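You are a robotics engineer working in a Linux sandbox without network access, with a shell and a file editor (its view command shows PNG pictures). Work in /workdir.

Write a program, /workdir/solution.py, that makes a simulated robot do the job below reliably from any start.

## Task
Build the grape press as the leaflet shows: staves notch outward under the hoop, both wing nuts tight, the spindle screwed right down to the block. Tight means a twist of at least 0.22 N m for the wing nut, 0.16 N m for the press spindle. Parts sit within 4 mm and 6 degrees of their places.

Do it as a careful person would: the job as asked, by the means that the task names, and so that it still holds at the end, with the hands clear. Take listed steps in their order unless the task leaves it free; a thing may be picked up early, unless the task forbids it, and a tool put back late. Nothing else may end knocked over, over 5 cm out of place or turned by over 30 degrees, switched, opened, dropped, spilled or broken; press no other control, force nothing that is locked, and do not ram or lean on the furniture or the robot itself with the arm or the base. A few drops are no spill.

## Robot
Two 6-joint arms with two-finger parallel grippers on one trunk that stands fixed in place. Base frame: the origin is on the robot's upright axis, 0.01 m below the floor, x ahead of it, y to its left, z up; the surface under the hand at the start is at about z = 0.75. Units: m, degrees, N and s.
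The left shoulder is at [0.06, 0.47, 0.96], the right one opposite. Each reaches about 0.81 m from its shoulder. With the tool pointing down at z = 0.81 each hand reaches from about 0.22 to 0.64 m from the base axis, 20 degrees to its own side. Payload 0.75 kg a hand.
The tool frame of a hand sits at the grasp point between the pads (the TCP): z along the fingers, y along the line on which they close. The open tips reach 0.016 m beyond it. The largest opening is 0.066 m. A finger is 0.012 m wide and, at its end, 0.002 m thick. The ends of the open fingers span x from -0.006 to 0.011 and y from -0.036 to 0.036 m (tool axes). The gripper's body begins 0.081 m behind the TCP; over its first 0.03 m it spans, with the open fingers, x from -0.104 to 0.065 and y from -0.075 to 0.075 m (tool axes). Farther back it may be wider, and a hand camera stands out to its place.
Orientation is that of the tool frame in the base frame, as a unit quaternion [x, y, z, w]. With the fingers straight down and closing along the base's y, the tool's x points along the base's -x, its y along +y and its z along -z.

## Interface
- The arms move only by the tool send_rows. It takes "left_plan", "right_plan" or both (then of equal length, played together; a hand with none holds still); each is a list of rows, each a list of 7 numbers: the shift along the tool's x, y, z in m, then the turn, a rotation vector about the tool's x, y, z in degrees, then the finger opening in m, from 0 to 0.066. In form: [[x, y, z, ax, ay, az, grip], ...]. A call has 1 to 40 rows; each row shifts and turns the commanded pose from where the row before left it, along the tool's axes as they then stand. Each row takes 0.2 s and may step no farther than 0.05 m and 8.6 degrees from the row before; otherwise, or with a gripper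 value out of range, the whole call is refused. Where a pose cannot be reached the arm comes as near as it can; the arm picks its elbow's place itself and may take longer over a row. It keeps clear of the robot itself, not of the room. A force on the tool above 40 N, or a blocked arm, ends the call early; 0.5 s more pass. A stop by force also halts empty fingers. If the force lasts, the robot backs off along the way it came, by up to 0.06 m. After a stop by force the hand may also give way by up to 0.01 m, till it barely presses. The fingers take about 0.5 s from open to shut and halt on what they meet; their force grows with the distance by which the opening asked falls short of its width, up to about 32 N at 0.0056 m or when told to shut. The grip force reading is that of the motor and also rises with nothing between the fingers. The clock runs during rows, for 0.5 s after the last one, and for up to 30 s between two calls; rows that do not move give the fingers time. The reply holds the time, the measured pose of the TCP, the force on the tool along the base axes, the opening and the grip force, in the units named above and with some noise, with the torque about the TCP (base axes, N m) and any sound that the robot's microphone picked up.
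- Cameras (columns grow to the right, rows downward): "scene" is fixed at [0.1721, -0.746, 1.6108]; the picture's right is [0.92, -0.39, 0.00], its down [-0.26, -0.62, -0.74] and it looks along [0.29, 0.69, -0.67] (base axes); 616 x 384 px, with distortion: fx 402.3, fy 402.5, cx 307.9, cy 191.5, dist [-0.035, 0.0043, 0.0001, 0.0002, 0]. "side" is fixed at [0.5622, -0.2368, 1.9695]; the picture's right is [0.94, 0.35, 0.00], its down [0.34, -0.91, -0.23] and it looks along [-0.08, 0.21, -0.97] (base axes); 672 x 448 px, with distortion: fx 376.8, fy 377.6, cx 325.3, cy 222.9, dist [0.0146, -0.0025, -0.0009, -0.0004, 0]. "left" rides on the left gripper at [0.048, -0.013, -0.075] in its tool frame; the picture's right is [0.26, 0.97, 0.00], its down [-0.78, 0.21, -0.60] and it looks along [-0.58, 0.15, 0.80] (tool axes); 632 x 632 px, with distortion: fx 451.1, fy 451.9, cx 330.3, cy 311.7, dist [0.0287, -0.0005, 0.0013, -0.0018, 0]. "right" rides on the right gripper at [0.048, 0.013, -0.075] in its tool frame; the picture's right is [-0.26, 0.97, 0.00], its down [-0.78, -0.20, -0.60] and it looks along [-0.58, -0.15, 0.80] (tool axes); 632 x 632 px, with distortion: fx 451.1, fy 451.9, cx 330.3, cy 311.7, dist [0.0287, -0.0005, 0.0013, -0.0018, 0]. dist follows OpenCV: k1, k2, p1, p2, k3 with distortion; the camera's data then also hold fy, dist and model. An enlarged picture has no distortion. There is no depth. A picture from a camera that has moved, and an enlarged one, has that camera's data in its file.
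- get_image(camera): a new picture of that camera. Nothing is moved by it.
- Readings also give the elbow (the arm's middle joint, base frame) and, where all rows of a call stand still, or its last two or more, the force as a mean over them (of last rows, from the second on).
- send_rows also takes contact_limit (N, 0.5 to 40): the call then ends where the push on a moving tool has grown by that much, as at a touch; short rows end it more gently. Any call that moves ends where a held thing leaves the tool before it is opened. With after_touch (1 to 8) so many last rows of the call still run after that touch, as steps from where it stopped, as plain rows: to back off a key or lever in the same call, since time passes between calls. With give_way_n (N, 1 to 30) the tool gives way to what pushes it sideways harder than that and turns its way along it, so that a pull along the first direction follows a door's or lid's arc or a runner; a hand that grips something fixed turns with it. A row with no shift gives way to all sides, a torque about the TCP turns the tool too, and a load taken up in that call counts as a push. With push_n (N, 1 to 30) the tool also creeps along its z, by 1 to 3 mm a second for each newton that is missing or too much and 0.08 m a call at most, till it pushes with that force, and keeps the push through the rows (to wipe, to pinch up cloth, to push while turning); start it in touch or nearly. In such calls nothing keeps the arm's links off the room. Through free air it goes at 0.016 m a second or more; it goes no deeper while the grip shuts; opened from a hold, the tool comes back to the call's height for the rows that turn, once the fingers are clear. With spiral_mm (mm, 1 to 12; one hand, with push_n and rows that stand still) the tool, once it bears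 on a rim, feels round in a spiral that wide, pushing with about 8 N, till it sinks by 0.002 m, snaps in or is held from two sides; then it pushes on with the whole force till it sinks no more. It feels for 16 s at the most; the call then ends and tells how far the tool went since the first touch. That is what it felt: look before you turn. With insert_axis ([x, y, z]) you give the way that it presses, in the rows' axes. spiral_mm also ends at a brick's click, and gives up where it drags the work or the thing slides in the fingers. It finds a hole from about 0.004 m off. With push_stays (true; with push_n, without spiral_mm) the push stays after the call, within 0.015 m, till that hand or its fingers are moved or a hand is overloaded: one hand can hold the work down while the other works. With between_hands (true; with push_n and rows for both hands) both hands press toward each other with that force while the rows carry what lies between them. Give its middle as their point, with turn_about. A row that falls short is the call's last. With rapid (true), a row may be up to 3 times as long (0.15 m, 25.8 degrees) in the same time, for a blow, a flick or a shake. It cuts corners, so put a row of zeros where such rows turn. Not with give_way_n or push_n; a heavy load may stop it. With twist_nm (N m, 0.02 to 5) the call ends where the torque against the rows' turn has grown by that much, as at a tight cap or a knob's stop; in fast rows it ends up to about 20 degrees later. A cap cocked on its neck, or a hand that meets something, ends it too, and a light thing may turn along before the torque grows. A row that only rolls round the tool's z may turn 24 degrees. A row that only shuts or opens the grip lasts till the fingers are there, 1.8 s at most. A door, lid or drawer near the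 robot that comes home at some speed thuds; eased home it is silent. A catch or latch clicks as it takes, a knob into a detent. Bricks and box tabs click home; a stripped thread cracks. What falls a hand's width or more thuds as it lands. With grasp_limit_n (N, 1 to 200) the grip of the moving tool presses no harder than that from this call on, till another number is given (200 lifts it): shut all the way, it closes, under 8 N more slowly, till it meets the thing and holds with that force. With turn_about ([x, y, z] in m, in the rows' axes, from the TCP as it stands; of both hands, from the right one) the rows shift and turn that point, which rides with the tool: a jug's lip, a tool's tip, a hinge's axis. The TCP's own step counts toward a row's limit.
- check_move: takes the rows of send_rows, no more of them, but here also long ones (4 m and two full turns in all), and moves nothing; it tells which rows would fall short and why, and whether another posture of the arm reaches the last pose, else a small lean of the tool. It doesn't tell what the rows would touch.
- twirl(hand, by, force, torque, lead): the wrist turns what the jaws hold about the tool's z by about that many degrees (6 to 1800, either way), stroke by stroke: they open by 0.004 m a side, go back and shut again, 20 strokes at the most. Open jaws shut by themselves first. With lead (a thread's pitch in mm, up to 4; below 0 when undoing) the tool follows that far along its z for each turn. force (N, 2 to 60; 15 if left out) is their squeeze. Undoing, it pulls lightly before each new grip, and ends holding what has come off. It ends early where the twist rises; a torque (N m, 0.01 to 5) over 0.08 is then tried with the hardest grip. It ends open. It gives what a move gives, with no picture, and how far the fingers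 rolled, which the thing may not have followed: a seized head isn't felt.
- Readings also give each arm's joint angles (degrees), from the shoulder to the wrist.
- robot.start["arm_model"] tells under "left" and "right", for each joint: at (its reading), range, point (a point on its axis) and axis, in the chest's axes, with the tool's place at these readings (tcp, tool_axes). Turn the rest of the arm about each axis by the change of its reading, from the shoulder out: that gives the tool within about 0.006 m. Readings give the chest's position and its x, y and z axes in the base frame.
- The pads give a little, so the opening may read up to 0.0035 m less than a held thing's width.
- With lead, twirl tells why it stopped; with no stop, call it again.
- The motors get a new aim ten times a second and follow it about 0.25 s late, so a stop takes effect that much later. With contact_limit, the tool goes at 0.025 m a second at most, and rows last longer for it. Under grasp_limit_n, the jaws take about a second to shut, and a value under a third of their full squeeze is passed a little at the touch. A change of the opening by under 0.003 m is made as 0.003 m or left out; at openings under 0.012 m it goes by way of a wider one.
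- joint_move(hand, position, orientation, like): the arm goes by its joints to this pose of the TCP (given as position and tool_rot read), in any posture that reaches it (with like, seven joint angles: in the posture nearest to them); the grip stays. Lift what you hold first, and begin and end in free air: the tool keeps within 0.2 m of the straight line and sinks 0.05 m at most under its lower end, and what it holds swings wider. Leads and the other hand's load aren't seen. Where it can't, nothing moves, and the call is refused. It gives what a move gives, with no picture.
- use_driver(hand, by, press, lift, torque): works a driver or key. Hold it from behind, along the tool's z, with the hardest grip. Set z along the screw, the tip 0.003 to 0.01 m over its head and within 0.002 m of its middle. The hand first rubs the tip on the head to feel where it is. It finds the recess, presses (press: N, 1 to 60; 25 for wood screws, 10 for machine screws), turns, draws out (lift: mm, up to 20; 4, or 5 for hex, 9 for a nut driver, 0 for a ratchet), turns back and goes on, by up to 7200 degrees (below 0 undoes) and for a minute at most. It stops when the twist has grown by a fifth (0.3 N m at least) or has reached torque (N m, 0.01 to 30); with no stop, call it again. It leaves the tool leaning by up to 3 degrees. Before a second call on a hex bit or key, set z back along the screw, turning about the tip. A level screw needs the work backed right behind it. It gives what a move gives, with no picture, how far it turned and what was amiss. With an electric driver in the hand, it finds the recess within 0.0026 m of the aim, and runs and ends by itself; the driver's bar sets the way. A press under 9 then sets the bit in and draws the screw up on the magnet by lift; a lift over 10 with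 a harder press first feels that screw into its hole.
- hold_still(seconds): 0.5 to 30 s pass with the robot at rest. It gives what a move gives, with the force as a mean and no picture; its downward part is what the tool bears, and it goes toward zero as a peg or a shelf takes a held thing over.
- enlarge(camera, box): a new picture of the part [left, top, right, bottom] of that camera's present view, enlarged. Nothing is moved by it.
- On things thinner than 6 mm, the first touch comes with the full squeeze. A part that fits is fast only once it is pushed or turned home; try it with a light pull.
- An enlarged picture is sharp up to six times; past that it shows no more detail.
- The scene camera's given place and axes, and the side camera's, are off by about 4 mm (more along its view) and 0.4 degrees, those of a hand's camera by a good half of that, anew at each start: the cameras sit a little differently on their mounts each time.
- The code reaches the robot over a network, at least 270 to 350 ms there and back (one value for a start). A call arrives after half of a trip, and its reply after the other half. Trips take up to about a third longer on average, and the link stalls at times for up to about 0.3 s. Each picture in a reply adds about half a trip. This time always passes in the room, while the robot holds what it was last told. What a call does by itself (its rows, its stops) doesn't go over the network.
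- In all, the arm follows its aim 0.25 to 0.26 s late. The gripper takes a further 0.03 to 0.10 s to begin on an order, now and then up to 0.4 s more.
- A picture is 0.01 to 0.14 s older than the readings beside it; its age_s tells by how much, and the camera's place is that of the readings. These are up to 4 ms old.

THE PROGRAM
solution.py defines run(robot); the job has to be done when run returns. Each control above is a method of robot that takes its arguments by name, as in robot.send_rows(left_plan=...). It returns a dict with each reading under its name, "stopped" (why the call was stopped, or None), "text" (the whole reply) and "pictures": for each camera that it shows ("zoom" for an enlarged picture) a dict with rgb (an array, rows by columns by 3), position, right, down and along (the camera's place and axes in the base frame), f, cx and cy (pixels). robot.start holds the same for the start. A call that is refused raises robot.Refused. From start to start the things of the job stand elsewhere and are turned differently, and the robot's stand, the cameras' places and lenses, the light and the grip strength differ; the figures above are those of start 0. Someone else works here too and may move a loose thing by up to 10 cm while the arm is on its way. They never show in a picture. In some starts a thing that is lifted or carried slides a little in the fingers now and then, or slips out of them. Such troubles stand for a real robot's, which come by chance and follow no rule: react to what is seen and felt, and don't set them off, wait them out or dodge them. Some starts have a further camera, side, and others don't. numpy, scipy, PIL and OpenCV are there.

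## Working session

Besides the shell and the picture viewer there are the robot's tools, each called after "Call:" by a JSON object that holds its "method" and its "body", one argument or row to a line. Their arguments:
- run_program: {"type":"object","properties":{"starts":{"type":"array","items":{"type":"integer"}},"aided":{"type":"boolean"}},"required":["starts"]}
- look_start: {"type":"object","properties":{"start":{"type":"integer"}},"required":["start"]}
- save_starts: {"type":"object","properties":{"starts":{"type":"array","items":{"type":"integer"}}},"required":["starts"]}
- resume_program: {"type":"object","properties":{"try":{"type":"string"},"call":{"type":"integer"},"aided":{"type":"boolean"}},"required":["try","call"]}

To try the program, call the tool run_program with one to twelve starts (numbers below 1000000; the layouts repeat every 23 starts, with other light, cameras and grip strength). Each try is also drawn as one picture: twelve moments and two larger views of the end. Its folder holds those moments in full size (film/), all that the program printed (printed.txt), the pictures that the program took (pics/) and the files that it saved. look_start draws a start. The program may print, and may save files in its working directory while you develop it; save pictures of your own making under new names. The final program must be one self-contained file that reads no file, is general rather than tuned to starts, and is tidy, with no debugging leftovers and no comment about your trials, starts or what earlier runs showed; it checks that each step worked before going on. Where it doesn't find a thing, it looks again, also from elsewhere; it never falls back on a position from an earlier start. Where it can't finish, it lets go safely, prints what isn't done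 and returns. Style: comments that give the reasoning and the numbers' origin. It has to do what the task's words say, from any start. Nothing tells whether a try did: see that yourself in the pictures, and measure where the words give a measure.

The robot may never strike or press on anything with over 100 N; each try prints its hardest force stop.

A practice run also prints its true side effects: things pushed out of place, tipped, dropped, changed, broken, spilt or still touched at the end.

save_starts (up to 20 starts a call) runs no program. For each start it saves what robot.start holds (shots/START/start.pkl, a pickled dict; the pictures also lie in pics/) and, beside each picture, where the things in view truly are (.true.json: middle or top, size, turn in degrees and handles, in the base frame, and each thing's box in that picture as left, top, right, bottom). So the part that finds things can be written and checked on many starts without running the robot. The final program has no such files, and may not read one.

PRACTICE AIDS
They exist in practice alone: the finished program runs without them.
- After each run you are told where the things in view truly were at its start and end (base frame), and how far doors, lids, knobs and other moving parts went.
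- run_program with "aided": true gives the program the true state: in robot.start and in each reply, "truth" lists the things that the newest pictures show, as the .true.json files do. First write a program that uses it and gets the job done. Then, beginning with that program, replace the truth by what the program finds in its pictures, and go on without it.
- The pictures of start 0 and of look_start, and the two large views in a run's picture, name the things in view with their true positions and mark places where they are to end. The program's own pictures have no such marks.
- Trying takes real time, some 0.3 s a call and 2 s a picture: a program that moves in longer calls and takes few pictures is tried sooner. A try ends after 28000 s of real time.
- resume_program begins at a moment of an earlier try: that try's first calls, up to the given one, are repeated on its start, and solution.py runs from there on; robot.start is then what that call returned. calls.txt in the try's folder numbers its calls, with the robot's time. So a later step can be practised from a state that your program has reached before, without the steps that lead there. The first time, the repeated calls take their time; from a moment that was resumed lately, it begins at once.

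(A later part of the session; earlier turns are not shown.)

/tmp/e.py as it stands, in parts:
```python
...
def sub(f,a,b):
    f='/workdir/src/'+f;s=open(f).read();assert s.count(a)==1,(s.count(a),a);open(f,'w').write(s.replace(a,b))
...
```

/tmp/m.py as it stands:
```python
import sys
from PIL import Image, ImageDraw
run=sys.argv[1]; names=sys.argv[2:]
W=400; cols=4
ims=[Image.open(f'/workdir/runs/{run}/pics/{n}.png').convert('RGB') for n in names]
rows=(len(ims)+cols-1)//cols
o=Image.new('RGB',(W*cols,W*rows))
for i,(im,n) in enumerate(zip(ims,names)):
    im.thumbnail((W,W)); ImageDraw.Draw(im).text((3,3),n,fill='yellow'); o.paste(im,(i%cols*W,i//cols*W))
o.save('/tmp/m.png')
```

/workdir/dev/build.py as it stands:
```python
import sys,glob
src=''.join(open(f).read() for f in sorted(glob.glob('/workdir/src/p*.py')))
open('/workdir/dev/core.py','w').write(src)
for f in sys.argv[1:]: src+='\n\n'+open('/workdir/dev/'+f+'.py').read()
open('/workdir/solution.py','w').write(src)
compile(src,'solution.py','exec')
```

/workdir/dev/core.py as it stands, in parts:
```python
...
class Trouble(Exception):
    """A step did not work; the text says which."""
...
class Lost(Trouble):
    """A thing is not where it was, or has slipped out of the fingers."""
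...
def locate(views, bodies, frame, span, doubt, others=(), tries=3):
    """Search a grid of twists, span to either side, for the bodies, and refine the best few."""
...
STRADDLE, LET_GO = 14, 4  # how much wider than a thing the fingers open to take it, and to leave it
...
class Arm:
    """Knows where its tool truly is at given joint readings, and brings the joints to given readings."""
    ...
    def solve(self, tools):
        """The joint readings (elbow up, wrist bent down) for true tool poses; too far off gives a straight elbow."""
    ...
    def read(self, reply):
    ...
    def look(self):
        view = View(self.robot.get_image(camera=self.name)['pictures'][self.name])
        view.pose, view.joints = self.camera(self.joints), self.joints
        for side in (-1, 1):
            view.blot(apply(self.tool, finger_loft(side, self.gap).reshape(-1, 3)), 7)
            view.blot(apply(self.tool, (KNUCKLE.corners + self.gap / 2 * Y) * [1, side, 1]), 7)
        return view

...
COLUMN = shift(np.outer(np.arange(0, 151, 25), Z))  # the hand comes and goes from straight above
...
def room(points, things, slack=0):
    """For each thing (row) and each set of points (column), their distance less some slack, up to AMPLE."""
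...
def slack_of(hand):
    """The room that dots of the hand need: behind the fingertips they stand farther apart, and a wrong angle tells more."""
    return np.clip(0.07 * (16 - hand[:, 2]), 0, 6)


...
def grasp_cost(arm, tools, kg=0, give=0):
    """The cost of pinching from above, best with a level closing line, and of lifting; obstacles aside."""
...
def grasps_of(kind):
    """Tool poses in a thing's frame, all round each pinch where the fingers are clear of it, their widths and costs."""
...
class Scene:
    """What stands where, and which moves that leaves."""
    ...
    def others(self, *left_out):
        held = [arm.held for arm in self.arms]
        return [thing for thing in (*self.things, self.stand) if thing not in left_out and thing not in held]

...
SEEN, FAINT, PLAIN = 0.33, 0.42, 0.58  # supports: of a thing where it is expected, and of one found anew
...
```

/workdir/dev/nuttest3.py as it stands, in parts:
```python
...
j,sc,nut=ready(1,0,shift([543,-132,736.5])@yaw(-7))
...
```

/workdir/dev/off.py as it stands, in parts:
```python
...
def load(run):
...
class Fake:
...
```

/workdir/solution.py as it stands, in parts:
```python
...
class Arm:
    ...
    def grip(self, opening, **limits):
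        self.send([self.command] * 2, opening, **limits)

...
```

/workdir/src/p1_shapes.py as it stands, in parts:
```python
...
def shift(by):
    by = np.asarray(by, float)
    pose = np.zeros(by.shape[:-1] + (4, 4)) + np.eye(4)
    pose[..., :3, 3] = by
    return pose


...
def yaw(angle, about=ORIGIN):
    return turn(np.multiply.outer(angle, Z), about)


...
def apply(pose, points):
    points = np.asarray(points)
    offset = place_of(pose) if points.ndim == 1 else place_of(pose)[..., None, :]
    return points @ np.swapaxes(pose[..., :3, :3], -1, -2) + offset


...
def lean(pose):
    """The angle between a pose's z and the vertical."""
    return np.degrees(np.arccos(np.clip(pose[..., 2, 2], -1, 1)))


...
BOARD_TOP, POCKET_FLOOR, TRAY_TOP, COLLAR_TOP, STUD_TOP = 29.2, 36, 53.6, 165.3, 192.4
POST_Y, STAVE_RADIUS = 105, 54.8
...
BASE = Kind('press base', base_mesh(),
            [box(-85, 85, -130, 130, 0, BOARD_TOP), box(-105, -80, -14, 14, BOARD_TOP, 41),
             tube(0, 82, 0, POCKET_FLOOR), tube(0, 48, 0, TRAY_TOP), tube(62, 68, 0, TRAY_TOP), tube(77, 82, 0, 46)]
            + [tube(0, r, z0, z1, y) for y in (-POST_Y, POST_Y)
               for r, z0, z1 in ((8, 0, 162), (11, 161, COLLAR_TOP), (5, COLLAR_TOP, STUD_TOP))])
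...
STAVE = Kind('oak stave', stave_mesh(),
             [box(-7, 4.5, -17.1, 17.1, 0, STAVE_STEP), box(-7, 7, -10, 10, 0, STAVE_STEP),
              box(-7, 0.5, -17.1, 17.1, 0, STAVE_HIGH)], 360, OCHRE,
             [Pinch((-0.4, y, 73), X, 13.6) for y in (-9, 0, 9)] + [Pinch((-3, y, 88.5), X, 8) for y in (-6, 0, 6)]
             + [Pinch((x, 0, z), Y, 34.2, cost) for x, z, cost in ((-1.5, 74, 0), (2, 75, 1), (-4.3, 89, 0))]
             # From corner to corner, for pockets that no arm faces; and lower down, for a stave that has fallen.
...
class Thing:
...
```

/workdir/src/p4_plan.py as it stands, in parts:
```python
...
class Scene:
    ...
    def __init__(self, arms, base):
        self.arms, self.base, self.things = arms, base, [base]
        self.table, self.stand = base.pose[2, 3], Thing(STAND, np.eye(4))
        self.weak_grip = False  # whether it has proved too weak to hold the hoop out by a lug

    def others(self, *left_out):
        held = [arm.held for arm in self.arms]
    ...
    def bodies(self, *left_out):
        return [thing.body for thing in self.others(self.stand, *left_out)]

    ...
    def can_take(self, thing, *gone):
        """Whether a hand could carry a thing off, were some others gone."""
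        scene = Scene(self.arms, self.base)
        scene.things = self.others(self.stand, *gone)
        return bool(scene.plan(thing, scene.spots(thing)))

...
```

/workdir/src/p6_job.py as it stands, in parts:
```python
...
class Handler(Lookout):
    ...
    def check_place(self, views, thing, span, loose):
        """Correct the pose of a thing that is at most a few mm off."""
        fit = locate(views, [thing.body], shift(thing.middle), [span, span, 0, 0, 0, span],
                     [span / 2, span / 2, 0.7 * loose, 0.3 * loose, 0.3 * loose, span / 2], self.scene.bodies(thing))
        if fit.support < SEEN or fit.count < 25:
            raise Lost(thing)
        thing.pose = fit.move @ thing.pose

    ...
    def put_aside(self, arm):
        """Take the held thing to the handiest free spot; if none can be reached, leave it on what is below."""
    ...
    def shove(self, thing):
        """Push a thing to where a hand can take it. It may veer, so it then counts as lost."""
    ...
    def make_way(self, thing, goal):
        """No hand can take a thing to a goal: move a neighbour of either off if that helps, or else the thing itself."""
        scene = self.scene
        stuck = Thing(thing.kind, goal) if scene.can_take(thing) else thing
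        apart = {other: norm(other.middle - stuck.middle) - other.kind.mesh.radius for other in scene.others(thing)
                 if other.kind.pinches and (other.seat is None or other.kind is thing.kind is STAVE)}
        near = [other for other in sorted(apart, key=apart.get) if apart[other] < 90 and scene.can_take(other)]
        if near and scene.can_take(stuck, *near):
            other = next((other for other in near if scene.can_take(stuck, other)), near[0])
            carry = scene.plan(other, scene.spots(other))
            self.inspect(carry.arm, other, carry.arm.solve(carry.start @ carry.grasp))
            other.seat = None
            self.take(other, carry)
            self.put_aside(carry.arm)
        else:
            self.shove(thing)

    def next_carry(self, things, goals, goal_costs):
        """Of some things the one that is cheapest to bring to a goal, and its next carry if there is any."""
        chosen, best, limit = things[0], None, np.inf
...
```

```bash
cd /workdir; cmp solution.py dev/final_v3.py && echo same; cat src/p7_screw.py; grep -n "check_place" src/*.py dev/*.py | grep -v final_v | head; cat /tmp/e.py
```

```text
same


# ---------------------------------------------------------------------------------------------
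# Turning threads
# ---------------------------------------------------------------------------------------------

# pitch: mm a turn. end: the height at which it gets tight. opening: lets the fingers pass round it.
# holds, the firmest first: (heading of the closing line on the thing, how far off that may be,
# height on its axis, how far the fingertips go past that point).
Thread = namedtuple('Thread', 'pitch end opening holds')
THREADS = {NUT: Thread(1.5, COLLAR_TOP + BEAM_THICK, 58, [(78, 34, 10, 3), (0, 15, 17, 8)]),
           SPINDLE: Thread(2, TRAY_TOP + PLATE_THICK + BLOCK_HIGH, WIDE_OPEN, [(0, 90, 78, 6)])}
WAYS, TILTS = np.meshgrid(np.arange(0, -360, -5), np.arange(-70, 71, 5))
# The tool as for aimed(), with its fingertips by bite past a height on the thread's axis.
Stance = namedtuple('Stance', 'way tilt height bite')


def stance_tools(thing, stances):
    way, tilt, height, bite = np.moveaxis(np.array(stances, float), -1, 0)
    return aimed(place_of(thing.pose) + np.multiply.outer(height, Z), way, tilt) @ shift(np.multiply.outer(bite, Z))


def evenly(path, step):
    """The postures of a fine path between which no joint goes much farther than step."""
    gone = np.r_[0, np.cumsum(abs(np.diff(path, axis=0)).max(1))]
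    return path[np.searchsorted(gone, np.linspace(0, gone[-1], int(gone[-1] / step) + 2)[1:] - 1e-9)]


class Turner(Handler):
    """Screws wing nuts and the spindle down."""

    def swings(self, arm, thing, tools, bearable=3):
        """For tools that stand 5 degrees apart along their rows, how far the hand can swing on from each."""
        joints = arm.solve(tools)
        free = (strain(joints) < bearable) & (arm.burden(joints, 0) < LIFTABLE)
        if free.any():
            hand = arm.hand(THREADS[thing.kind].opening)
            free[free] = room(apply(tools[free], hand), self.scene.others(thing), slack_of(hand)).min(0) > 1
        return 5 * np.cumprod([np.roll(free, -k, -1) for k in range(37)], 0)[1:].sum(0)

    def best_stroke(self, thing, arm_now, stance_now, firm):
        """The arm, the stance to start from and the angle of the longest stroke on a thing as it stands."""
        best, holds = (0, None, None, 0), THREADS[thing.kind].holds
        for arm, hold in itertools.product(self.arms, holds):
            line, leeway, height, bite = hold
            stances = np.stack(np.broadcast_arrays(WAYS, TILTS, height, bite), -1)
            angles = self.swings(arm, thing, stance_tools(thing, stances))
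            askew = wrap(WAYS + 90 - heading(thing.pose[:3, 0]) - line, 180)
            worth = 100 + angles - 8 * abs(askew) / leeway - abs(TILTS - 30) / 10
            if firm and hold is holds[0]:  # a finger meets a wing 23 degrees past the middle of the hold
                worth += 200 * (angles > askew + 45)
            worth *= (angles > 0) * (abs(askew) <= leeway) * (1 if arm is arm_now else 0.8)
            if stance_now:
                worth *= np.where(abs(TILTS - stance_now.tilt) < 20, 1, 0.9)
            k = np.unravel_index(worth.argmax(), worth.shape)
            if worth[k] > best[0]:
                best = worth[k], arm, Stance(*stances[k]), angles[k]
        if not best[0]:
            raise Trouble(f'no hand can swing round the {thing.kind.name}')
        return best[1:]

    def check_thread(self, arm, thing):
        """See how high a thing is on its thread and how it is turned; gives by how much it lags what was thought."""
        period = thing.kind.period
        for look in lambda: [arm.look()], lambda: self.close_views(arm, thing):
            pose, fit = likeliest(look(), thing.kind, thing.pose @ yaw(np.arange(4) * period / 4),
                                  [0, 0, 3, 0, 0, period / 8], [0.4, 0.4, 2, 0.2, 0.2, 90], self.scene.bodies(thing), 2)
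            if fit.support > SEEN:
                lag = heading(pose[:3, 0]) - heading(thing.pose[:3, 0])
                thing.pose = level(pose, pose[2, 3])
                return wrap(lag - 15, period) + 15
        raise Lost(thing)

    def swing(self, arm, thing, angle, piece=180, press=0):
        """Turn what the hand holds clockwise and down along its thread, piece by piece.

        Ends early, with True, once the fingers are prised 3 mm apart.
        """
        angles, start, least = np.arange(angle + 1.0), arm.tool, arm.gap
        moves = shift(np.outer(-angles / 360 * THREADS[thing.kind].pitch, Z)) @ yaw(-angles, place_of(thing.pose))
        path = arm.solve(moves @ start)
        for first in range(0, angle, piece):
            if not arm.follow(evenly(path[first:first + piece + 1], 5), press=press) or abs(arm.gap - least) > 3:
                break
            least = min(least, arm.gap)
        gone = -heading((arm.tool @ inv(start))[:3, 0])
        thing.pose = moves[abs(wrap(angles - gone)).argmin()] @ thing.pose
        return arm.gap > least + 3

    def take_stance(self, thing, arm, stance, old):
        """Bring the open fingers round a thing for a stroke, by swinging back from an old stance if that can be done."""
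        opening, path = THREADS[thing.kind].opening, None
        if old and abs(old.tilt - stance.tilt) < 20:
            now = old._replace(way=stance.way - 120 + wrap(heading(arm.tool[:3, 1]) - 90 - stance.way + 120))
            path = arm.solve(stance_tools(thing, np.linspace(now, stance, 90)))
        if path is None or not in_reach(path, 6).all():
            self.go(arm, above(stance_tools(thing, stance), 25), opening)
        else:
            arm.travel(evenly(path, 7), opening)
        arm.settle(stance_tools(thing, stance), within=(2, 2, 3))

    def screw_down(self, thing):
        """Turn a thing down its thread till it is tight. The torque reading is too rough to tell, but the grip does.

        A wing prises fingers that squeeze with 23 N or more apart by 0.3 mm a degree, which takes 0.4 N m.
        Where there is no wing, the fingers slip round at about 0.3 N m. Both are more than the task asks.
        """
        thread, arm, stance, slips = THREADS[thing.kind], None, None, 0
        for _ in range(120):
            old_arm, old = arm, stance
            arm, stance, angle = self.best_stroke(thing, arm, stance, slips > 0)
            self.take_stance(thing, arm, stance, old if arm is old_arm else None)
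            lag = self.check_thread(arm, thing)
            left = thing.pose[2, 3] - self.scene.table - thread.end
            if left < 1.5 and lag > 18:
                slips += 1
            elif thing.kind is SPINDLE:
                slips = 0
            if slips == (4 if thing.kind is NUT else 2):
                break
            if thing.kind is NUT and abs(lag) > 10:  # the wings stand otherwise than the stance was chosen for
                continue
            arm.settle(stance_tools(thing, stance), within=(2, 2, 3))
            arm.grip(0)
            if thing.kind is NUT and left < 2 and arm.gap < 35:
                if self.swing(arm, thing, angle, piece=8):
                    break
            else:  # short strokes keep slipping fingers on the thing; a light push helps the thread to catch
                short = slips or (thing.kind is SPINDLE and left < 0)
                self.swing(arm, thing, min(angle, 30) if short else angle, press=2 * (left > 9.5))
            arm.grip(thread.opening)
        else:
            raise Trouble(f'the {thing.kind.name} does not get tight')
        self.release(arm, thing, WIDE_OPEN)
        self.check_thread(arm, thing)
        if thing.pose[2, 3] - self.scene.table > thread.end + 2:
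            raise Trouble(f'the {thing.kind.name} sticks before it is down')

    def start_nut(self, arm, seat, depth):
        """Set the held nut on its stud and give it a first stroke. False if it won't catch."""
        nut, mouth = arm.held, above(seat, depth)
        for _ in range(4):
            self.hover(arm, mouth, 9)
            self.bring(arm, mouth, 2, (0.6, 1.2, 1))
            self.lower(arm, above(mouth, -1), 4)
            arm.follow([arm.joints], press=2)
            nut.pose = level(mouth, (arm.tool @ arm.in_hand)[2, 3])
            self.swing(arm, nut, self.swings(arm, nut, yaw(WAYS[0], place_of(mouth)) @ arm.tool, 6)[0], press=2)
            self.check_hold(arm)
            if (misfit(NUT, nut.pose, seat)[:3] < [2, 1.3, 5]).all():
                return True
        return False
src/p6_job.py:53:    def check_place(self, views, thing, span, loose):
src/p6_job.py:104:                self.check_place([arm.look()], thing, span, thing.loose)
dev/core.py:1799:    def check_place(self, views, thing, span, loose):
dev/core.py:1850:                self.check_place([arm.look()], thing, span, thing.loose)
import sys;sys.path.insert(0,'/workdir/dev')
def sub(f,a,b):
    f='/workdir/src/'+f;s=open(f).read();assert s.count(a)==1,(s.count(a),a);open(f,'w').write(s.replace(a,b))
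def between(f,a,b,new):
    f='/workdir/src/'+f;s=open(f).read();assert s.count(a)==1,(s.count(a),a);i=s.index(a);j=s.index(b,i);open(f,'w').write(s[:i]+new+s[j:])
```

```bash
cd /workdir; ls runs/073_start319/pics | grep png | awk -F_ '$1>590 && $1<700' | tr '\n' ' '; echo; ls runs/073_start319/pics | grep png | awk -F_ '$1>840' | tr '\n' ' '
```

```text
593_right.png 594_zoom.png 595_zoom.png 599_left.png 600_zoom.png 601_zoom.png 632_zoom.png 633_zoom.png 635_left.png 639_left.png 641_left.png 644_left.png 646_left.png 648_left.png 649_zoom.png 650_zoom.png 664_zoom.png 665_zoom.png 667_left.png 671_left.png 674_left.png 676_left.png 678_left.png 680_left.png 681_zoom.png 682_zoom.png 
1000_zoom.png 1001_zoom.png 1003_left.png 1007_left.png 1009_left.png 843_left.png 845_left.png 848_left.png 850_left.png 852_left.png 853_zoom.png 854_zoom.png 866_zoom.png 867_zoom.png 869_left.png 873_left.png 875_left.png 878_left.png 880_left.png 882_left.png 883_zoom.png 884_zoom.png 896_zoom.png 897_zoom.png 899_left.png 903_left.png 905_left.png 908_left.png 910_left.png 912_left.png 914_left.png 915_zoom.png 916_zoom.png 936_zoom.png 937_zoom.png 939_left.png 943_left.png 945_left.png 948_left.png 950_left.png 952_left.png 953_zoom.png 954_zoom.png 979_zoom.png 980_zoom.png 982_left.png 986_left.png 988_left.png 991_left.png 993_left.png 995_left.png 997_left.png 
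```

```bash
cd /workdir; python3 /tmp/m.py 073_start319 599_left 600_zoom 632_zoom 648_left 664_zoom 676_left 853_zoom 1000_zoom; cat dev/b.sh; cat dev/py; sed -n 1,80p dev/plantest.py
```

```text
#!/bin/bash
# dev build; args are python lines appended
cd /workdir; python3 dev/build.py tools x1 && for l in "$@"; do echo "$l" >> solution.py; done
#!/bin/bash
cd /workdir/dev; PYTHONPATH=/workdir/dev:$PYTHONPATH OMP_NUM_THREADS=1 python3 "$@"
"dry run of the planner: plantest.py what seed layouts...   (what: letters of psHbBnS; F = each stave falls once)"
from off import *
def middle_of(k,p): d=apply(p,k.mesh.corners);return (d.min(0)+d.max(0))/2
Arm.travel=Arm.follow=Arm.settle=lambda *a,**k:True
class Dry(Builder):
    def __init__(s,n,seed):
        s.rng=rng=np.random.default_rng([n,seed]);L=pickle.load(open('layouts.pkl','rb'))[n%23];M=pickle.load(open('stands.pkl','rb'))[n];st=pickle.load(open('/workdir/shots/0/start.pkl','rb'))
        s.arms=[Arm(Fake(st),h) for h in('left','right')];P=M@L['press'];s.scene=sc=Scene(s.arms,Thing(BASE,P));s.out=[];s.fall=0
        for a in s.arms:
            a.joints=PARKED+0.
            if seed: a.faults[:12]=rng.normal(size=12)*[1,1,1,.1,.1,.2,.4,.5,.5,2,2,2]
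        sc.things+=[Thing(RACK,P@shift([0,310,0])),Thing(HOLDER,P@shift([55,-345,0]))]
        for t in L['things']:
            if t['name'] in('leaflet','copper coil'): continue
            k=KINDS[t['name']];c=np.r_[apply(M,np.array(t['centre'])*1000)[:2],sc.table];t['yaw']+=heading(M[:3,0])
            if k is not SPINDLE: sc.things.append(Thing(k,shift(c)@yaw(t['yaw']+(90 if k in(HOOP,BEAM) else 0))))
            elif t['centre'][2]*1000-sc.table>30: sc.things.append(Thing(k,P@shift([55,-345,0])))
            else:
                ps=[shift(c-middle_of(k,p)*[1,1,0])@p for p in yaw(rng.uniform(0,360,60))@k.rests[0]]
                sc.things.append(Thing(k,max(ps,key=lambda p:min(0,room(apply(p,k.dots)[None],sc.things).min()))))
        ls=[Thing(LEAFLET,P@shift([x,y,0])) for x in(190,205,225) for y in(-50,0,-100,-75,-25)]
        sc.things.append(max(ls,key=lambda l:min(8,min(room(apply(t.pose,t.kind.dots)[None],[l]).min() for t in sc.things))))
    def inspect(s,arm,thing,near):
        if next(s.scene.viewpoints(arm,thing.body,near),None) is None: s.out.append('NOVIEW')
    def take(s,thing,c):
        a=c.arm;sw=round(heading((c.start@inv(thing.pose))[:3,0]));width=c.width;a.joints=q=a.solve(c.start@c.grasp);a.held,a.in_hand,a.gap=thing,inv(c.grasp),width;r=a.solve(c.target@c.grasp)
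        w=s.scene.way_in(a);b=a.burden(w[-1] if w else q,thing.kind.kg)
        s.out.append(f"{thing.kind.name.split()[-1][:2]}{a.name[0].upper()}{width:.0f}{'>%d'%(c.target[0,3]/10) if not c.final else '='+str(round(heading((inv(s.scene.base.pose)@c.target)[:3,0])/45)%8) if thing.kind is STAVE else ''}"+(f'~{sw}' if sw else '')+(f'[e{q[2]:.0f}]' if q[2]<50 else '')+(f'[E{r[2]:.0f}]' if r[2]<50 else '')+(f'[b{b:.1f}]' if b>3.7 else '')+(f'[w{len(w)} {(w[-1]-q).round()}]' if w else ''))
        if s.fall and thing.kind.name in s.fall and not hasattr(thing,'fell'):
            thing.fell=1;a.held=None;k=thing.kind
            for _ in range(200):
                i=s.rng.integers(1,len(k.rests));p=shift(np.r_[thing.middle[:2]+s.rng.normal(size=2)*30,s.scene.table])@yaw(s.rng.uniform(0,360))@k.rests[i]
                for h in (0,18):
                    g=room(apply(above(p,h),k.dots)[None],s.scene.others(thing)).min()
                    if -.5<g<(1 if h else 99): thing.pose=above(p,h);s.out.append(f'FELL{i}');raise Lost(thing)
    def find_again(s,*a): pass
    def shove(s,t):
        _,p=s.scene.plan_shove(t);s.out.append(f'SHOVE{(place_of(p)-place_of(t.pose))[:2].round()}');t.pose=p;raise Lost(t)
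    def set_down(s,arm,spot): s.put(arm,spot,0);arm.held=None
    def put(s,arm,seat,depth): arm.held.pose=seat;arm.joints=arm.solve(seat@inv(arm.in_hand));return True
    def peck(s,arm,seat,depth): return s.put(arm,seat,depth)
    def start_nut(s,arm,seat,depth):
        s.put(arm,seat,0);s.out.append(f'sw{s.swings(arm,arm.held,yaw(WAYS[0],place_of(seat))@arm.tool,6)[0]}');return True
    def release(s,arm,*a): arm.held=None
    def leave(s,arm,fall=0): arm.held.pose=above(arm.held.pose,-fall);arm.held=None
    def screw_down(s,th):
        arm=st=None;A=[]
        for i in range(5):
            arm,st,a=s.best_stroke(th,arm,st,False);th.pose=th.pose@yaw(-a);A.append(a)
        s.out.append(f'turn{np.mean(A):.0f}')
if __name__=='__main__':
  for n in [int(a) for a in sys.argv[3:]] or range(23):
    j=Dry(n,int(sys.argv[2]));t=time.time();sc=j.scene;P=sc.base.pose;w=sys.argv[1];j.fall='oak stave pressing block'*('F' in w)
    done={PLATE:[P@shift(TRAY_TOP*Z)],STAVE:j.upright(36*Z,45)@shift(STAVE_RADIUS*X),HOOP:[P@shift(117*Z)],BLOCK:[P@shift(65.4*Z)],BEAM:[P@shift(COLLAR_TOP*Z)],NUT:P@shift([[0,105,181.3],[0,-105,181.3]]),SPINDLE:[]}
    for c,f,k in zip('psHbBnS',(j.lay_plate,j.stand_staves,j.slip_on_hoop,j.stand_block,j.lay_beam,j.screw_on_nuts,j.screw_in_spindle),done):
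        try:
            if c in w: f();continue
        except Trouble as e:
            j.out.append(f'**{str(e)[:16]}**')
            for a in j.arms: a.held=None
        for th,p in zip([x for x in sc.things if x.kind is k],done[k]): th.pose=th.seat=p
    print(n,place_of(P)[:2].round(),f'{time.time()-t:.0f}s',' '.join(j.out),flush=True)
```

View /tmp/m.png

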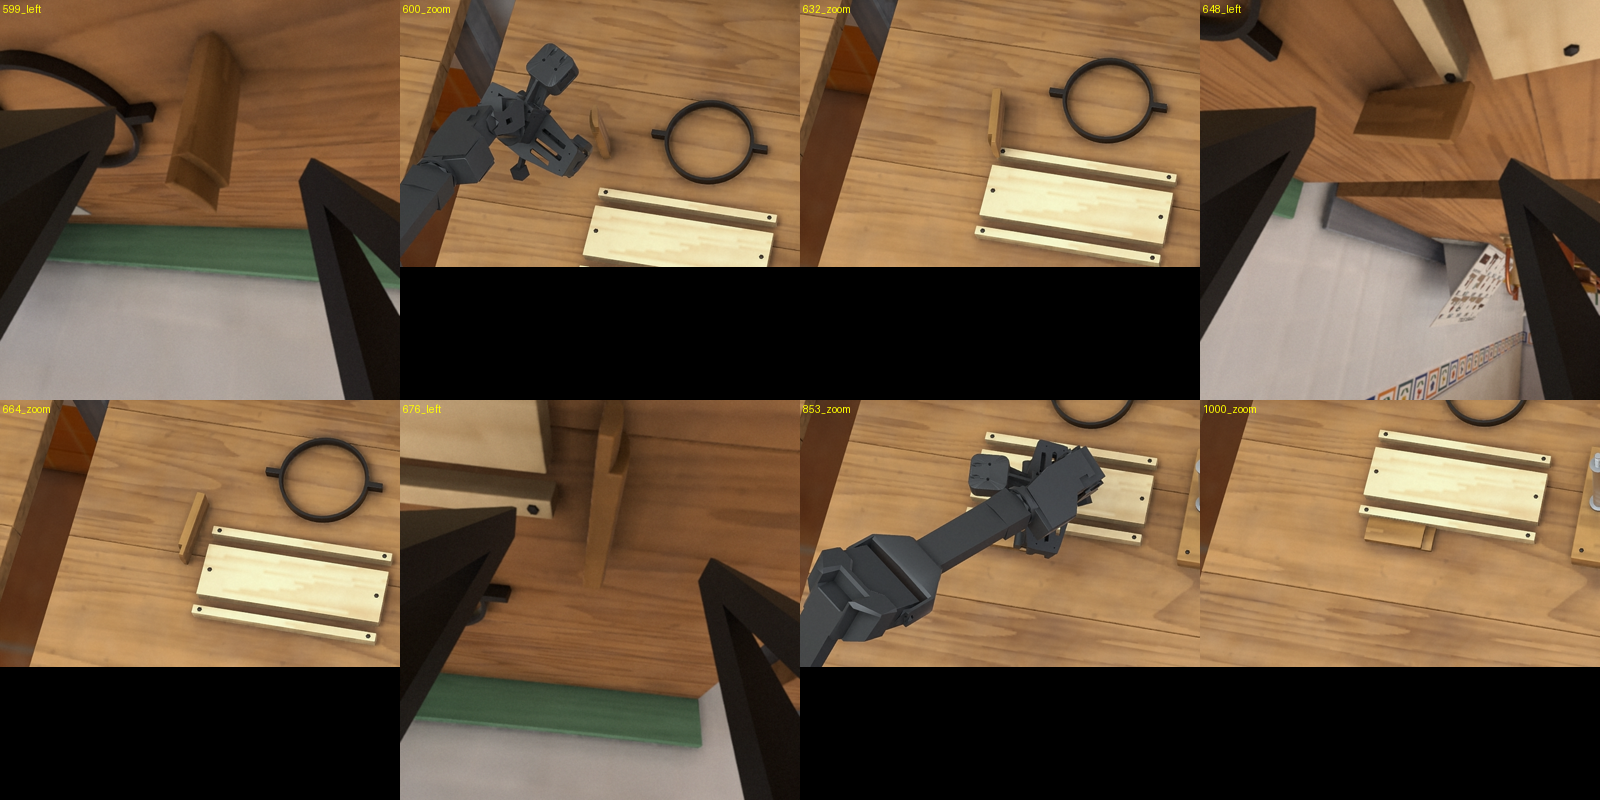

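```bash
cd /workdir; cat > dev/far319.py <<'E'
from plantest import *
st=pickle.load(open('/workdir/shots/0/start.pkl','rb'))
print([ (j['range']) for j in st['arm_model']['left']['joints']] if 'joints' in st['arm_model']['left'] else st['arm_model']['left'])
arms=[Arm(Fake(st),h) for h in('left','right')]
P=shift([618.5,-27.5,735.5])@yaw(7)
sc=Scene(arms,Thing(BASE,P))
pockets=P@shift(POCKET_FLOOR*Z)@yaw(np.arange(0,360,45))@shift(STAVE_RADIUS*X)
grasps,widths,doubts=grasps_of(STAVE)
print(STAVE.pinches)
for k in (7,):
  for a in arms:
    tools=pockets[k]@grasps;q=a.solve(tools)
    for g in np.flatnonzero((q[:,2]>22)&(tools[:,2,2]<0.1)):
        hand=a.hand(widths[g]+LET_GO)
        gap=room(apply(COLUMN@tools[g],hand),sc.others(),slack_of(hand)).min(0)
        print(a.name,g,widths[g],doubts[g],'tilt',round(180-lean(tools[g])),q[g].round(),'cost',grasp_cost(a,tools[g][None])[0].round(1),'gap',gap.round(1))
E
dev/py far319.py 2>&1 | cut -c1-220 | head -90; grep -n "STAVE = \|STAVE_" src/p1_shapes.py | head -20
```

```text
{'at': [31.63, 2.42, 0.0, 82.36, -0.04, 95.99, 31.59], 'range': [[-175.0, 175.0], [-104.0, 70.0], [0.0, 0.0], [2.0, 178.0], [-175.0, 175.0], [-105.0, 126.0], [-175.0, 175.0]], 'point': [[0.06, 0.47, -0.0481], [0.06, 0.47
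[Pinch(point=(-0.4, -9, 73), line=array([1., 0., 0.]), width=13.6, cost=0, bite=0), Pinch(point=(-0.4, 0, 73), line=array([1., 0., 0.]), width=13.6, cost=0, bite=0), Pinch(point=(-0.4, 9, 73), line=array([1., 0., 0.]), w
left 610 34.2 0 tilt 75 [ 43.  75.  30. -88.   4.  89.] cost inf gap [-1.1 -1.1  1.9  5.8 25.  25.  25. ]
left 611 34.2 0 tilt 82 [  43.   76.   33. -158.   12.  159.] cost inf gap [-2.3 -2.3 -5.3  0.7 13.9 25.  25. ]
left 612 34.2 0 tilt 90 [  43.   80.   30. -167.   21.  168.] cost inf gap [-11.6  -1.4  -1.4  -0.1   2.4  23.6  25. ]
left 636 34.2 0 tilt 90 [  43.   81.   29. -167.   21.  -13.] cost inf gap [-22.2 -22.   -6.8  -4.4   1.6  17.8  25. ]
left 637 34.2 0 tilt 82 [  43.   77.   33. -159.   13.  -20.] cost inf gap [-21.2  -7.2  -3.1  -0.1   8.1  25.   25. ]
left 638 34.2 0 tilt 75 [  43.   75.   31. -102.    5.  -77.] cost inf gap [-8.6 -2.7 -0.8  1.  21.7 25.  25. ]
left 639 34.2 0 tilt 68 [  43.   77.   22.  -17.   14. -161.] cost inf gap [-0.3 -3.3  2.7 14.1 25.  25.  25. ]
left 706 34.2 1 tilt 75 [ 43.  77.  26. -61.   5.  62.] cost inf gap [ 2.4  2.4  5.4  9.  25.  25.  25. ]
left 707 34.2 1 tilt 82 [  43.   78.   29. -154.   11.  155.] cost inf gap [ 1.2  1.2 -1.8  4.2 16.2 25.  25. ]
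left 708 34.2 1 tilt 90 [  43.   82.   26. -165.   19.  166.] cost inf gap [-10.6   1.1   2.1   2.4   6.   25.   25. ]
left 732 34.2 1 tilt 90 [  43.   83.   24. -165.   18.  -14.] cost inf gap [-23.2 -21.   -8.   -0.9   5.1  20.1  25. ]
left 733 34.2 1 tilt 82 [  43.   78.   29. -155.   11.  -24.] cost inf gap [-21.1  -8.4  -0.1   3.4  10.7  25.   25. ]
left 734 34.2 1 tilt 75 [  43.   77.   27.  -75.    5. -104.] cost inf gap [-11.6   0.6   1.2   4.6  24.2  25.   25. ]
left 801 34.2 0 tilt 68 [ 43.  74.  24. -17.  15.  18.] cost inf gap [-0.8  2.2  9.9 25.  25.  25.  25. ]
left 802 34.2 0 tilt 75 [ 43.  71.  34. -97.   5.  98.] cost inf gap [-3.9 -5.1 -0.9 18.2 25.  25.  25. ]
left 803 34.2 0 tilt 82 [  43.   73.   37. -159.   13.  160.] cost inf gap [-5.1 -5.1 -2.1  3.6 25.  25.  25. ]
left 804 34.2 0 tilt 90 [  43.   76.   36. -167.   22.  168.] cost inf gap [-4.2 -4.2 -6.  -1.2 13.2 25.  25. ]
left 828 34.2 0 tilt 90 [  43.   77.   35. -167.   22.  -12.] cost inf gap [-22.   -7.2  -4.2  -1.2   7.5  25.   25. ]
left 829 34.2 0 tilt 82 [  43.   73.   37. -160.   14.  -19.] cost inf gap [-17.   -5.8  -2.8  -1.8  21.   25.   25. ]
left 830 34.2 0 tilt 75 [  43.   71.   35. -110.    5.  -69.] cost inf gap [-5.5 -5.5 -2.5 12.4 25.  25.  25. ]
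left 831 34.2 0 tilt 68 [  43.   73.   28.  -19.   13. -160.] cost inf gap [-3.1 -0.1  4.  25.  25.  25.  25. ]
left 1762 34.2 4 tilt 75 [ 43.  82.  23. -91.   4.  92.] cost inf gap [-8.9 -1.1 -1.1 -4.1  1.9 15.3 25. ]
left 1763 34.2 4 tilt 82 [  43.   84.   24. -157.   12.  158.] cost inf gap [-21.  -11.9  -2.3  -2.3   0.7   2.2  24.5]
left 1789 34.2 4 tilt 82 [  43.   85.   24. -157.   12.  -22.] cost inf gap [-21.5 -22.8 -20.1  -6.1  -5.1  -0.1  18.5]
left 1790 34.2 4 tilt 75 [  43.   82.   24. -104.    5.  -75.] cost inf gap [-19.9 -19.   -8.1  -2.7   0.3   9.4  25. ]
left 2050 34.2 4 tilt 75 [ 43.  77.  28. -94.   4.  95.] cost inf gap [-2.7 -1.1 -4.   1.9 13.5 25.  25. ]
left 2051 34.2 4 tilt 82 [  43.   79.   30. -158.   13.  159.] cost inf gap [-11.9  -2.3  -2.3  -1.1   1.3  22.5  25. ]
left 2052 34.2 4 tilt 90 [  43.   84.   26. -166.   20.  167.] cost inf gap [-19.3  -2.6  -4.4  -1.4   1.6   8.7  25. ]
left 2076 34.2 4 tilt 90 [  43.   85.   24. -166.   20.  -13.] cost inf gap [-23.  -22.5 -13.   -5.6   1.6   4.   25. ]
left 2077 34.2 4 tilt 82 [  43.   80.   30. -159.   13.  -20.] cost inf gap [-23.3 -20.1  -6.3  -6.1  -0.1  16.6  25. ]
left 2078 34.2 4 tilt 75 [  43.   77.   29. -107.    5.  -71.] cost inf gap [-20.2  -8.1  -2.7   0.3   7.6  25.   25. ]
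right 12 13.6 0 tilt 90 [ 27.  63.  68. 145.  48.  26.] cost inf gap [-20.  -16.2 -10.1 -10.1  -7.1   7.1  25. ]
right 13 13.6 0 tilt 82 [ 27.  60.  70. 138.  39.  31.] cost 10.3 gap [-16.3 -11.  -11.   -6.   -8.   15.6  25. ]
right 14 13.6 0 tilt 75 [ 27.  57.  70. 127.  31.  42.] cost 9.1 gap [-9.6 -9.  -9.  -6.  -0.6 24.4 25. ]
right 15 13.6 0 tilt 68 [ 27.  55.  68. 108.  24.  60.] cost 8.6 gap [-10.6  -9.5  -7.9  -4.9   8.5  25.   25. ]
right 16 13.6 0 tilt 60 [28. 54. 64. 78. 21. 91.] cost 7.9 gap [-8.2 -8.1 -5.3 -5.1 17.6 25.  25. ]
right 17 13.6 0 tilt 52 [ 29.  55.  57.  47.  26. 121.] cost 6.6 gap [-10.   -9.3  -6.3   1.2  25.   25.   25. ]
right 18 13.6 0 tilt 45 [ 29.  57.  48.  28.  36. 140.] cost 8.7 gap [-11.4  -9.1  -8.4   9.1  25.   25.   25. ]
right 19 13.6 0 tilt 38 [ 30.  63.  32.  17.  50. 151.] cost 22.3 gap [-10.5  -7.5  -6.2  16.9  25.   25.   25. ]
right 77 13.6 0 tilt 38 [ 30.  66.  26.  16.  54. -27.] cost inf gap [-8.7 -8.6  3.3 19.9 25.  25.  25. ]
right 78 13.6 0 tilt 45 [ 29.  58.  45.  27.  37. -38.] cost 6.0 gap [-9.8 -6.2 -0.3 12.  25.  25.  25. ]
right 79 13.6 0 tilt 52 [ 29.  55.  56.  45.  26. -57.] cost 1.8 gap [-9.9 -6.8 -3.   4.1 25.  25.  25. ]
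right 80 13.6 0 tilt 60 [ 28.  54.  62.  75.  21. -86.] cost 2.0 gap [-10.2  -7.6  -4.6  -3.9  21.1  25.   25. ]
right 81 13.6 0 tilt 68 [  27.   54.   67.  106.   24. -118.] cost 2.1 gap [-8.2 -8.7 -6.5 -5.2 13.1 25.  25. ]
right 82 13.6 0 tilt 75 [  27.   56.   70.  126.   30. -137.] cost 1.8 gap [-8.8 -7.7 -7.7 -4.7  5.1 25.  25. ]
right 83 13.6 0 tilt 82 [  27.   59.   70.  138.   39. -148.] cost 2.3 gap [-6.3 -6.3 -6.3 -3.3 -2.6 22.2 25. ]
right 84 13.6 0 tilt 90 [  27.   62.   69.  144.   47. -154.] cost inf gap [-10.1  -6.1  -7.1  -4.1  -1.9  14.8  20.2]
right 108 13.6 0 tilt 90 [ 27.  65.  65. 144.  46.  27.] cost inf gap [-20.  -16.2  -8.6  -8.6  -5.6   6.5  16.2]
right 109 13.6 0 tilt 82 [ 27.  61.  67. 137.  38.  33.] cost 10.3 gap [-16.7  -7.5  -8.6  -6.   -2.3  15.8  25. ]
right 110 13.6 0 tilt 75 [ 27.  58.  67. 125.  30.  44.] cost 9.2 gap [-10.7  -7.7  -6.8  -3.8  -0.5  24.5  25. ]
right 111 13.6 0 tilt 68 [ 28.  56.  64. 105.  23.  64.] cost 8.7 gap [-9.8 -8.8 -7.8 -4.8  8.5 25.  25. ]
right 112 13.6 0 tilt 60 [28. 56. 60. 73. 21. 96.] cost 8.0 gap [-11.3  -9.2  -5.3  -4.7  17.6  25.   25. ]
right 113 13.6 0 tilt 52 [ 29.  57.  53.  44.  27. 125.] cost 7.7 gap [-9.8 -9.9 -6.6  1.8 25.  25.  25. ]
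right 114 13.6 0 tilt 45 [ 30.  60.  42.  26.  38. 143.] cost 12.4 gap [-12.6  -9.6  -0.9  10.9  25.   25.   25. ]
right 174 13.6 0 tilt 45 [ 30.  61.  39.  25.  40. -36.] cost 10.7 gap [-8.9 -9.8  3.4 16.1 25.  25.  25. ]
right 175 13.6 0 tilt 52 [ 29.  57.  51.  42.  28. -53.] cost 3.2 gap [-12.7  -9.6  -6.    8.8  25.   25.   25. ]
right 176 13.6 0 tilt 60 [ 28.  56.  59.  70.  22. -81.] cost 2.2 gap [-9.6 -9.8 -6.6  4.4 22.5 25.  25. ]
right 177 13.6 0 tilt 68 [  28.   56.   64.  103.   23. -113.] cost 2.2 gap [-9.7 -9.6 -4.3 -1.2 14.8 25.  25. ]
right 178 13.6 0 tilt 75 [  27.   58.   66.  124.   29. -135.] cost 1.9 gap [-9.2 -7.  -6.3 -3.3  8.3 23.3 25. ]
right 179 13.6 0 tilt 82 [  27.   60.   67.  137.   37. -147.] cost 2.3 gap [-12.3  -9.3  -6.8  -3.8   2.5  18.6  23.7]
right 180 13.6 0 tilt 90 [  27.   64.   66.  144.   46. -153.] cost inf gap [-8.6 -8.6 -8.6 -6.1 -5.6  9.5 14.5]
right 204 13.6 0 tilt 90 [ 27.  66.  62. 143.  44.  28.] cost inf gap [-20.  -16.2  -9.5  -8.8  -6.5   0.5   7.5]
right 205 13.6 0 tilt 82 [ 28.  62.  63. 136.  36.  35.] cost 10.3 gap [-16.7 -11.9 -11.9  -8.9  -3.7  12.4  19.8]
right 206 13.6 0 tilt 75 [ 28.  60.  63. 123.  28.  47.] cost 9.3 gap [-13.  -12.7 -12.5  -9.7   3.7  24.8  25. ]
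right 207 13.6 0 tilt 68 [ 28.  58.  61. 101.  22.  69.] cost 8.9 gap [-12.6 -12.6  -8.7  -7.   11.1  25.   25. ]
right 208 13.6 0 tilt 60 [ 29.  58.  56.  68.  22. 101.] cost 8.6 gap [-13.2 -11.4  -8.4   3.5  19.3  25.   25. ]
right 209 13.6 0 tilt 52 [ 29.  59.  48.  40.  28. 129.] cost 9.6 gap [-12.2  -9.2  -5.5   7.3  25.   25.   25. ]
right 210 13.6 0 tilt 45 [ 30.  63.  36.  24.  41. 145.] cost 18.5 gap [-9.8 -6.8 -0.7 15.  25.  25.  25. ]
right 270 13.6 0 tilt 45 [ 30.  65.  32.  23.  43. -33.] cost 18.8 gap [-13.  -10.    4.6  21.7  25.   25.   25. ]
right 271 13.6 0 tilt 52 [ 29.  60.  46.  38.  29. -49.] cost 5.7 gap [-12.8  -9.8  -5.7  16.6  25.   25.   25. ]
right 272 13.6 0 tilt 60 [ 29.  58.  55.  65.  22. -76.] cost 3.0 gap [-13.1 -10.1  -8.2   7.8  21.6  25.   25. ]
right 273 13.6 0 tilt 68 [  28.   58.   60.   99.   22. -109.] cost 2.4 gap [-12.5 -10.7  -7.8  -1.4  19.1  24.9  25. ]
right 274 13.6 0 tilt 75 [  28.   59.   63.  122.   28. -132.] cost 2.0 gap [-13.  -11.6  -8.6  -8.6   9.1  16.8  25. ]
right 275 13.6 0 tilt 82 [  28.   62.   64.  135.   36. -145.] cost 2.3 gap [-12.3 -11.2 -11.2  -8.2  -1.1  13.1  19.3]
right 276 13.6 0 tilt 90 [  27.   65.   62.  143.   44. -152.] cost inf gap [-9.5 -9.5 -9.5 -7.2 -6.5  6.3 11. ]
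right 300 8.0 0 tilt 90 [ 27.  61.  69. 144.  46.  26.] cost inf gap [-15.7  -5.   -4.3  -1.3  -0.6  21.5  21.8]
right 301 8.0 0 tilt 82 [ 27.  58.  70. 137.  38.  33.] cost 10.3 gap [-10.7  -5.9  -5.9  -2.9   6.2  25.   25. ]
right 302 8.0 0 tilt 75 [ 27.  55.  70. 126.  30.  44.] cost 9.2 gap [-7.4 -6.1 -5.3 -3.1 15.  25.  25. ]
right 303 8.0 0 tilt 68 [ 28.  53.  67. 105.  23.  64.] cost 8.7 gap [-8.6 -6.  -3.  -0.7 24.1 25.  25. ]
right 304 8.0 0 tilt 60 [28. 53. 63. 73. 21. 96.] cost 7.9 gap [-7.5 -6.  -3.   8.2 25.  25.  25. ]
right 305 8.0 0 tilt 52 [ 29.  54.  56.  44.  27. 125.] cost 6.7 gap [-9.  -5.7 -3.2 17.  25.  25.  25. ]
right 306 8.0 0 tilt 45 [ 30.  57.  46.  26.  38. 142.] cost 9.8 gap [-7.3 -2.7  1.2 24.5 25.  25.  25. ]
right 307 8.0 0 tilt 38 [ 30.  64.  28.  16.  54. 153.] cost inf gap [-6.3 -0.8  9.8 25.  25.  25.  25. ]
right 366 8.0 0 tilt 45 [ 30.  58.  43.  25.  39. -36.] cost 7.4 gap [-8.1 -4.2  6.2 25.  25.  25.  25. ]
right 367 8.0 0 tilt 52 [ 29.  54.  54.  42.  28. -53.] cost 2.0 gap [-6.7 -3.4  2.  20.2 25.  25.  25. ]
right 368 8.0 0 tilt 60 [ 28.  53.  62.  70.  22. -81.] cost 2.0 gap [-6.6 -2.3  0.7 12.3 25.  25.  25. ]
right 369 8.0 0 tilt 68 [  28.   53.   67.  102.   23. -113.] cost 2.2 gap [-6.8 -5.1  0.2  4.7 25.  25.  25. ]
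right 370 8.0 0 tilt 75 [  27.   54.   69.  124.   29. -135.] cost 1.9 gap [-5.9 -3.1 -2.3  0.5 21.  25.  25. ]
198:POST_Y, STAVE_RADIUS = 105, 54.8
200:PLATE_THICK, PLATE_HIGH, STAVE_STEP, STAVE_HIGH, BLOCK_HIGH = 11.8, 41, 81, 95, 85.2
230:    return Mesh([np.concatenate([prism(section(7, 57), 1, STAVE_STEP)[:3],
231:                                 prism(section(1.15, 55), STAVE_STEP, STAVE_HIGH)[1:]])])
318:STAVE = Kind('oak stave', stave_mesh(),
319:             [box(-7, 4.5, -17.1, 17.1, 0, STAVE_STEP), box(-7, 7, -10, 10, 0, STAVE_STEP),
320:              box(-7, 0.5, -17.1, 17.1, 0, STAVE_HIGH)], 360, OCHRE,
```

```bash
cd /workdir; python3 - <<'E'
exec(open('/tmp/e.py').read())
sub('p6_job.py','''    def check_place(self, views, thing, span, loose):
        """Correct the pose of a thing that is at most a few mm off."""
        fit = locate(views, [thing.body], shift(thing.middle), [span, span, 0, 0, 0, span],
                     [span / 2, span / 2, 0.7 * loose, 0.3 * loose, 0.3 * loose, span / 2], self.scene.bodies(thing))
        if fit.support < SEEN or fit.count < 25:
            raise Lost(thing)
        thing.pose = fit.move @ thing.pose
''','''    def check_place(self, arm, thing, span):
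        """Correct the pose of a thing that is at most a few mm off.

        It may not stand out, as a stave before the oak board. So where it has been missed before, and
        then found there from other sides, the pose that those gave holds.
        """
        freedom = [span / 2, span / 2, 0.7 * thing.loose, 0.3 * thing.loose, 0.3 * thing.loose, span / 2]
        fit = locate([arm.look()], [thing.body], shift(thing.middle), [span, span, 0, 0, 0, span], freedom,
                     self.scene.bodies(thing))
        if fit.support >= SEEN and fit.count >= 25:
            thing.pose = fit.move @ thing.pose
        elif not any(norm(place - thing.middle) < 8 for place in self.scene.missed_at):
            self.scene.missed_at.append(thing.middle)
            raise Lost(thing)
''')
sub('p6_job.py','self.check_place([arm.look()], thing, span, thing.loose)','self.check_place(arm, thing, span)')
sub('p4_plan.py','''        self.weak_grip = False  # whether it has proved too weak to hold the hoop out by a lug
''','''        self.weak_grip = False  # whether it has proved too weak to hold the hoop out by a lug
        self.missed_at = []  # places where a hand, about to pinch a thing, could not make it out
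''')
sub('p6_job.py','''            self.put_aside(carry.arm)
        else:
            self.shove(thing)
''','''            self.put_aside(carry.arm)
        elif stuck is thing or scene.can_take(stuck, thing):
            self.shove(thing)
        else:
            raise Trouble(f'no hand reaches the place of the {thing.kind.name}')
''')
E
grep -n "class Thing" -A32 src/p*.py | cut -c1-170; grep -n "def make_way" -A22 src/p6_job.py
```

```text
src/p1_shapes.py:366:class Thing:
src/p1_shapes.py-367-    def __init__(self, kind, pose, seat=None):
src/p1_shapes.py-368-        self.kind, self.pose = kind, pose
src/p1_shapes.py-369-        self.seat = seat  # its pose in the finished press, once it is there
src/p1_shapes.py-370-
src/p1_shapes.py-371-    @property
src/p1_shapes.py-372-    def rests(self):
src/p1_shapes.py-373-        """Ways to rest that lead from its kind's first one to the one that it is nearest to."""
src/p1_shapes.py-374-        alike = self.kind.rests[:, None] @ yaw(np.arange(0, 360, self.kind.period or 3))
src/p1_shapes.py-375-        likeness = alike[..., 2, :3] @ self.pose[2, :3]
src/p1_shapes.py-376-        return [alike[k, likeness[k].argmax()] for k in np.unique(np.minimum([0, 1, 9], likeness.max(1).argmax()))]
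src/p1_shapes.py-377-
src/p1_shapes.py-378-    @property
src/p1_shapes.py-379-    def loose(self):
src/p1_shapes.py-380-        """How much less sure its height and lean are than those of a thing that rests flat."""
src/p1_shapes.py-381-        return 1 if self.rests[-1][2, :3] @ self.pose[2, :3] > np.cos(np.radians(3)) else 8
src/p1_shapes.py-382-
src/p1_shapes.py-383-    @property
src/p1_shapes.py-384-    def body(self):
src/p1_shapes.py-385-        return self.kind.mesh, self.pose
src/p1_shapes.py-386-
src/p1_shapes.py-387-    @property
src/p1_shapes.py-388-    def middle(self):
src/p1_shapes.py-389-        return apply(self.pose, self.kind.mesh.middle)
236:    def make_way(self, thing, goal):
237-        """No hand can take a thing to a goal: move a neighbour of either off if that helps, or else the thing itself."""
238-        scene = self.scene
239-        stuck = Thing(thing.kind, goal) if scene.can_take(thing) else thing
240-        apart = {other: norm(other.middle - stuck.middle) - other.kind.mesh.radius for other in scene.others(thing)
241-                 if other.kind.pinches and (other.seat is None or other.kind is thing.kind is STAVE)}
242-        near = [other for other in sorted(apart, key=apart.get) if apart[other] < 90 and scene.can_take(other)]
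243-        if near and scene.can_take(stuck, *near):
244-            other = next((other for other in near if scene.can_take(stuck, other)), near[0])
245-            carry = scene.plan(other, scene.spots(other))
246-            self.inspect(carry.arm, other, carry.arm.solve(carry.start @ carry.grasp))
247-            other.seat = None
248-            self.take(other, carry)
249-            self.put_aside(carry.arm)
250-        elif stuck is thing or scene.can_take(stuck, thing):
251-            self.shove(thing)
252-        else:
253-            raise Trouble(f'no hand reaches the place of the {thing.kind.name}')
254-
255-    def next_carry(self, things, goals, goal_costs):
256-        """Of some things the one that is cheapest to bring to a goal, and its next carry if there is any."""
257-        chosen, best, limit = things[0], None, np.inf
258-        for regrasps, thing in itertools.product(range(3), things):
```

```bash
cd /workdir; python3 - <<'E'
exec(open('/tmp/e.py').read())
sub('p6_job.py','''        elif stuck is thing or scene.can_take(stuck, thing):
            self.shove(thing)
        else:
''','''        elif stuck is thing or lean(thing.pose) > 5:
            self.shove(thing)
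        else:  # it stands upright and can be taken, so a push would gain nothing
''')
sub('p6_job.py','''                self.check_place(arm, thing, span)
        arm.grip(0)
''','''                self.check_place(arm, thing, span)
        self.scene.missed_at.clear()
        arm.grip(0)
''')
E
python3 dev/build.py; cp solution.py dev/final_v4.py; diff dev/final_v3.py solution.py; python3 -m pyflakes solution.py 2>&1 | head; python3 -c "import solution"; awk 'length>125' solution.py | wc -l
```

```text
1185a1186
>         self.missed_at = []  # places where a hand, about to pinch a thing, could not make it out
1799,1803c1800,1812
<     def check_place(self, views, thing, span, loose):
<         """Correct the pose of a thing that is at most a few mm off."""
<         fit = locate(views, [thing.body], shift(thing.middle), [span, span, 0, 0, 0, span],
<                      [span / 2, span / 2, 0.7 * loose, 0.3 * loose, 0.3 * loose, span / 2], self.scene.bodies(thing))
<         if fit.support < SEEN or fit.count < 25:
---
>     def check_place(self, arm, thing, span):
>         """Correct the pose of a thing that is at most a few mm off.
> 
>         It may not stand out, as a stave before the oak board. So where it has been missed before, and
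>         then found there from other sides, the pose that those gave holds.
>         """
>         freedom = [span / 2, span / 2, 0.7 * thing.loose, 0.3 * thing.loose, 0.3 * thing.loose, span / 2]
>         fit = locate([arm.look()], [thing.body], shift(thing.middle), [span, span, 0, 0, 0, span], freedom,
>                      self.scene.bodies(thing))
>         if fit.support >= SEEN and fit.count >= 25:
>             thing.pose = fit.move @ thing.pose
>         elif not any(norm(place - thing.middle) < 8 for place in self.scene.missed_at):
>             self.scene.missed_at.append(thing.middle)
1805d1813
<         thing.pose = fit.move @ thing.pose
1850c1858,1859
<                 self.check_place([arm.look()], thing, span, thing.loose)
---
>                 self.check_place(arm, thing, span)
>         self.scene.missed_at.clear()
1989c1998
<         else:
---
>         elif stuck is thing or lean(thing.pose) > 5:
1990a2000,2001
>         else:  # it stands upright and can be taken, so a push would gain nothing
>             raise Trouble(f'no hand reaches the place of the {thing.kind.name}')
python3.13: No module named pyflakes
3
```

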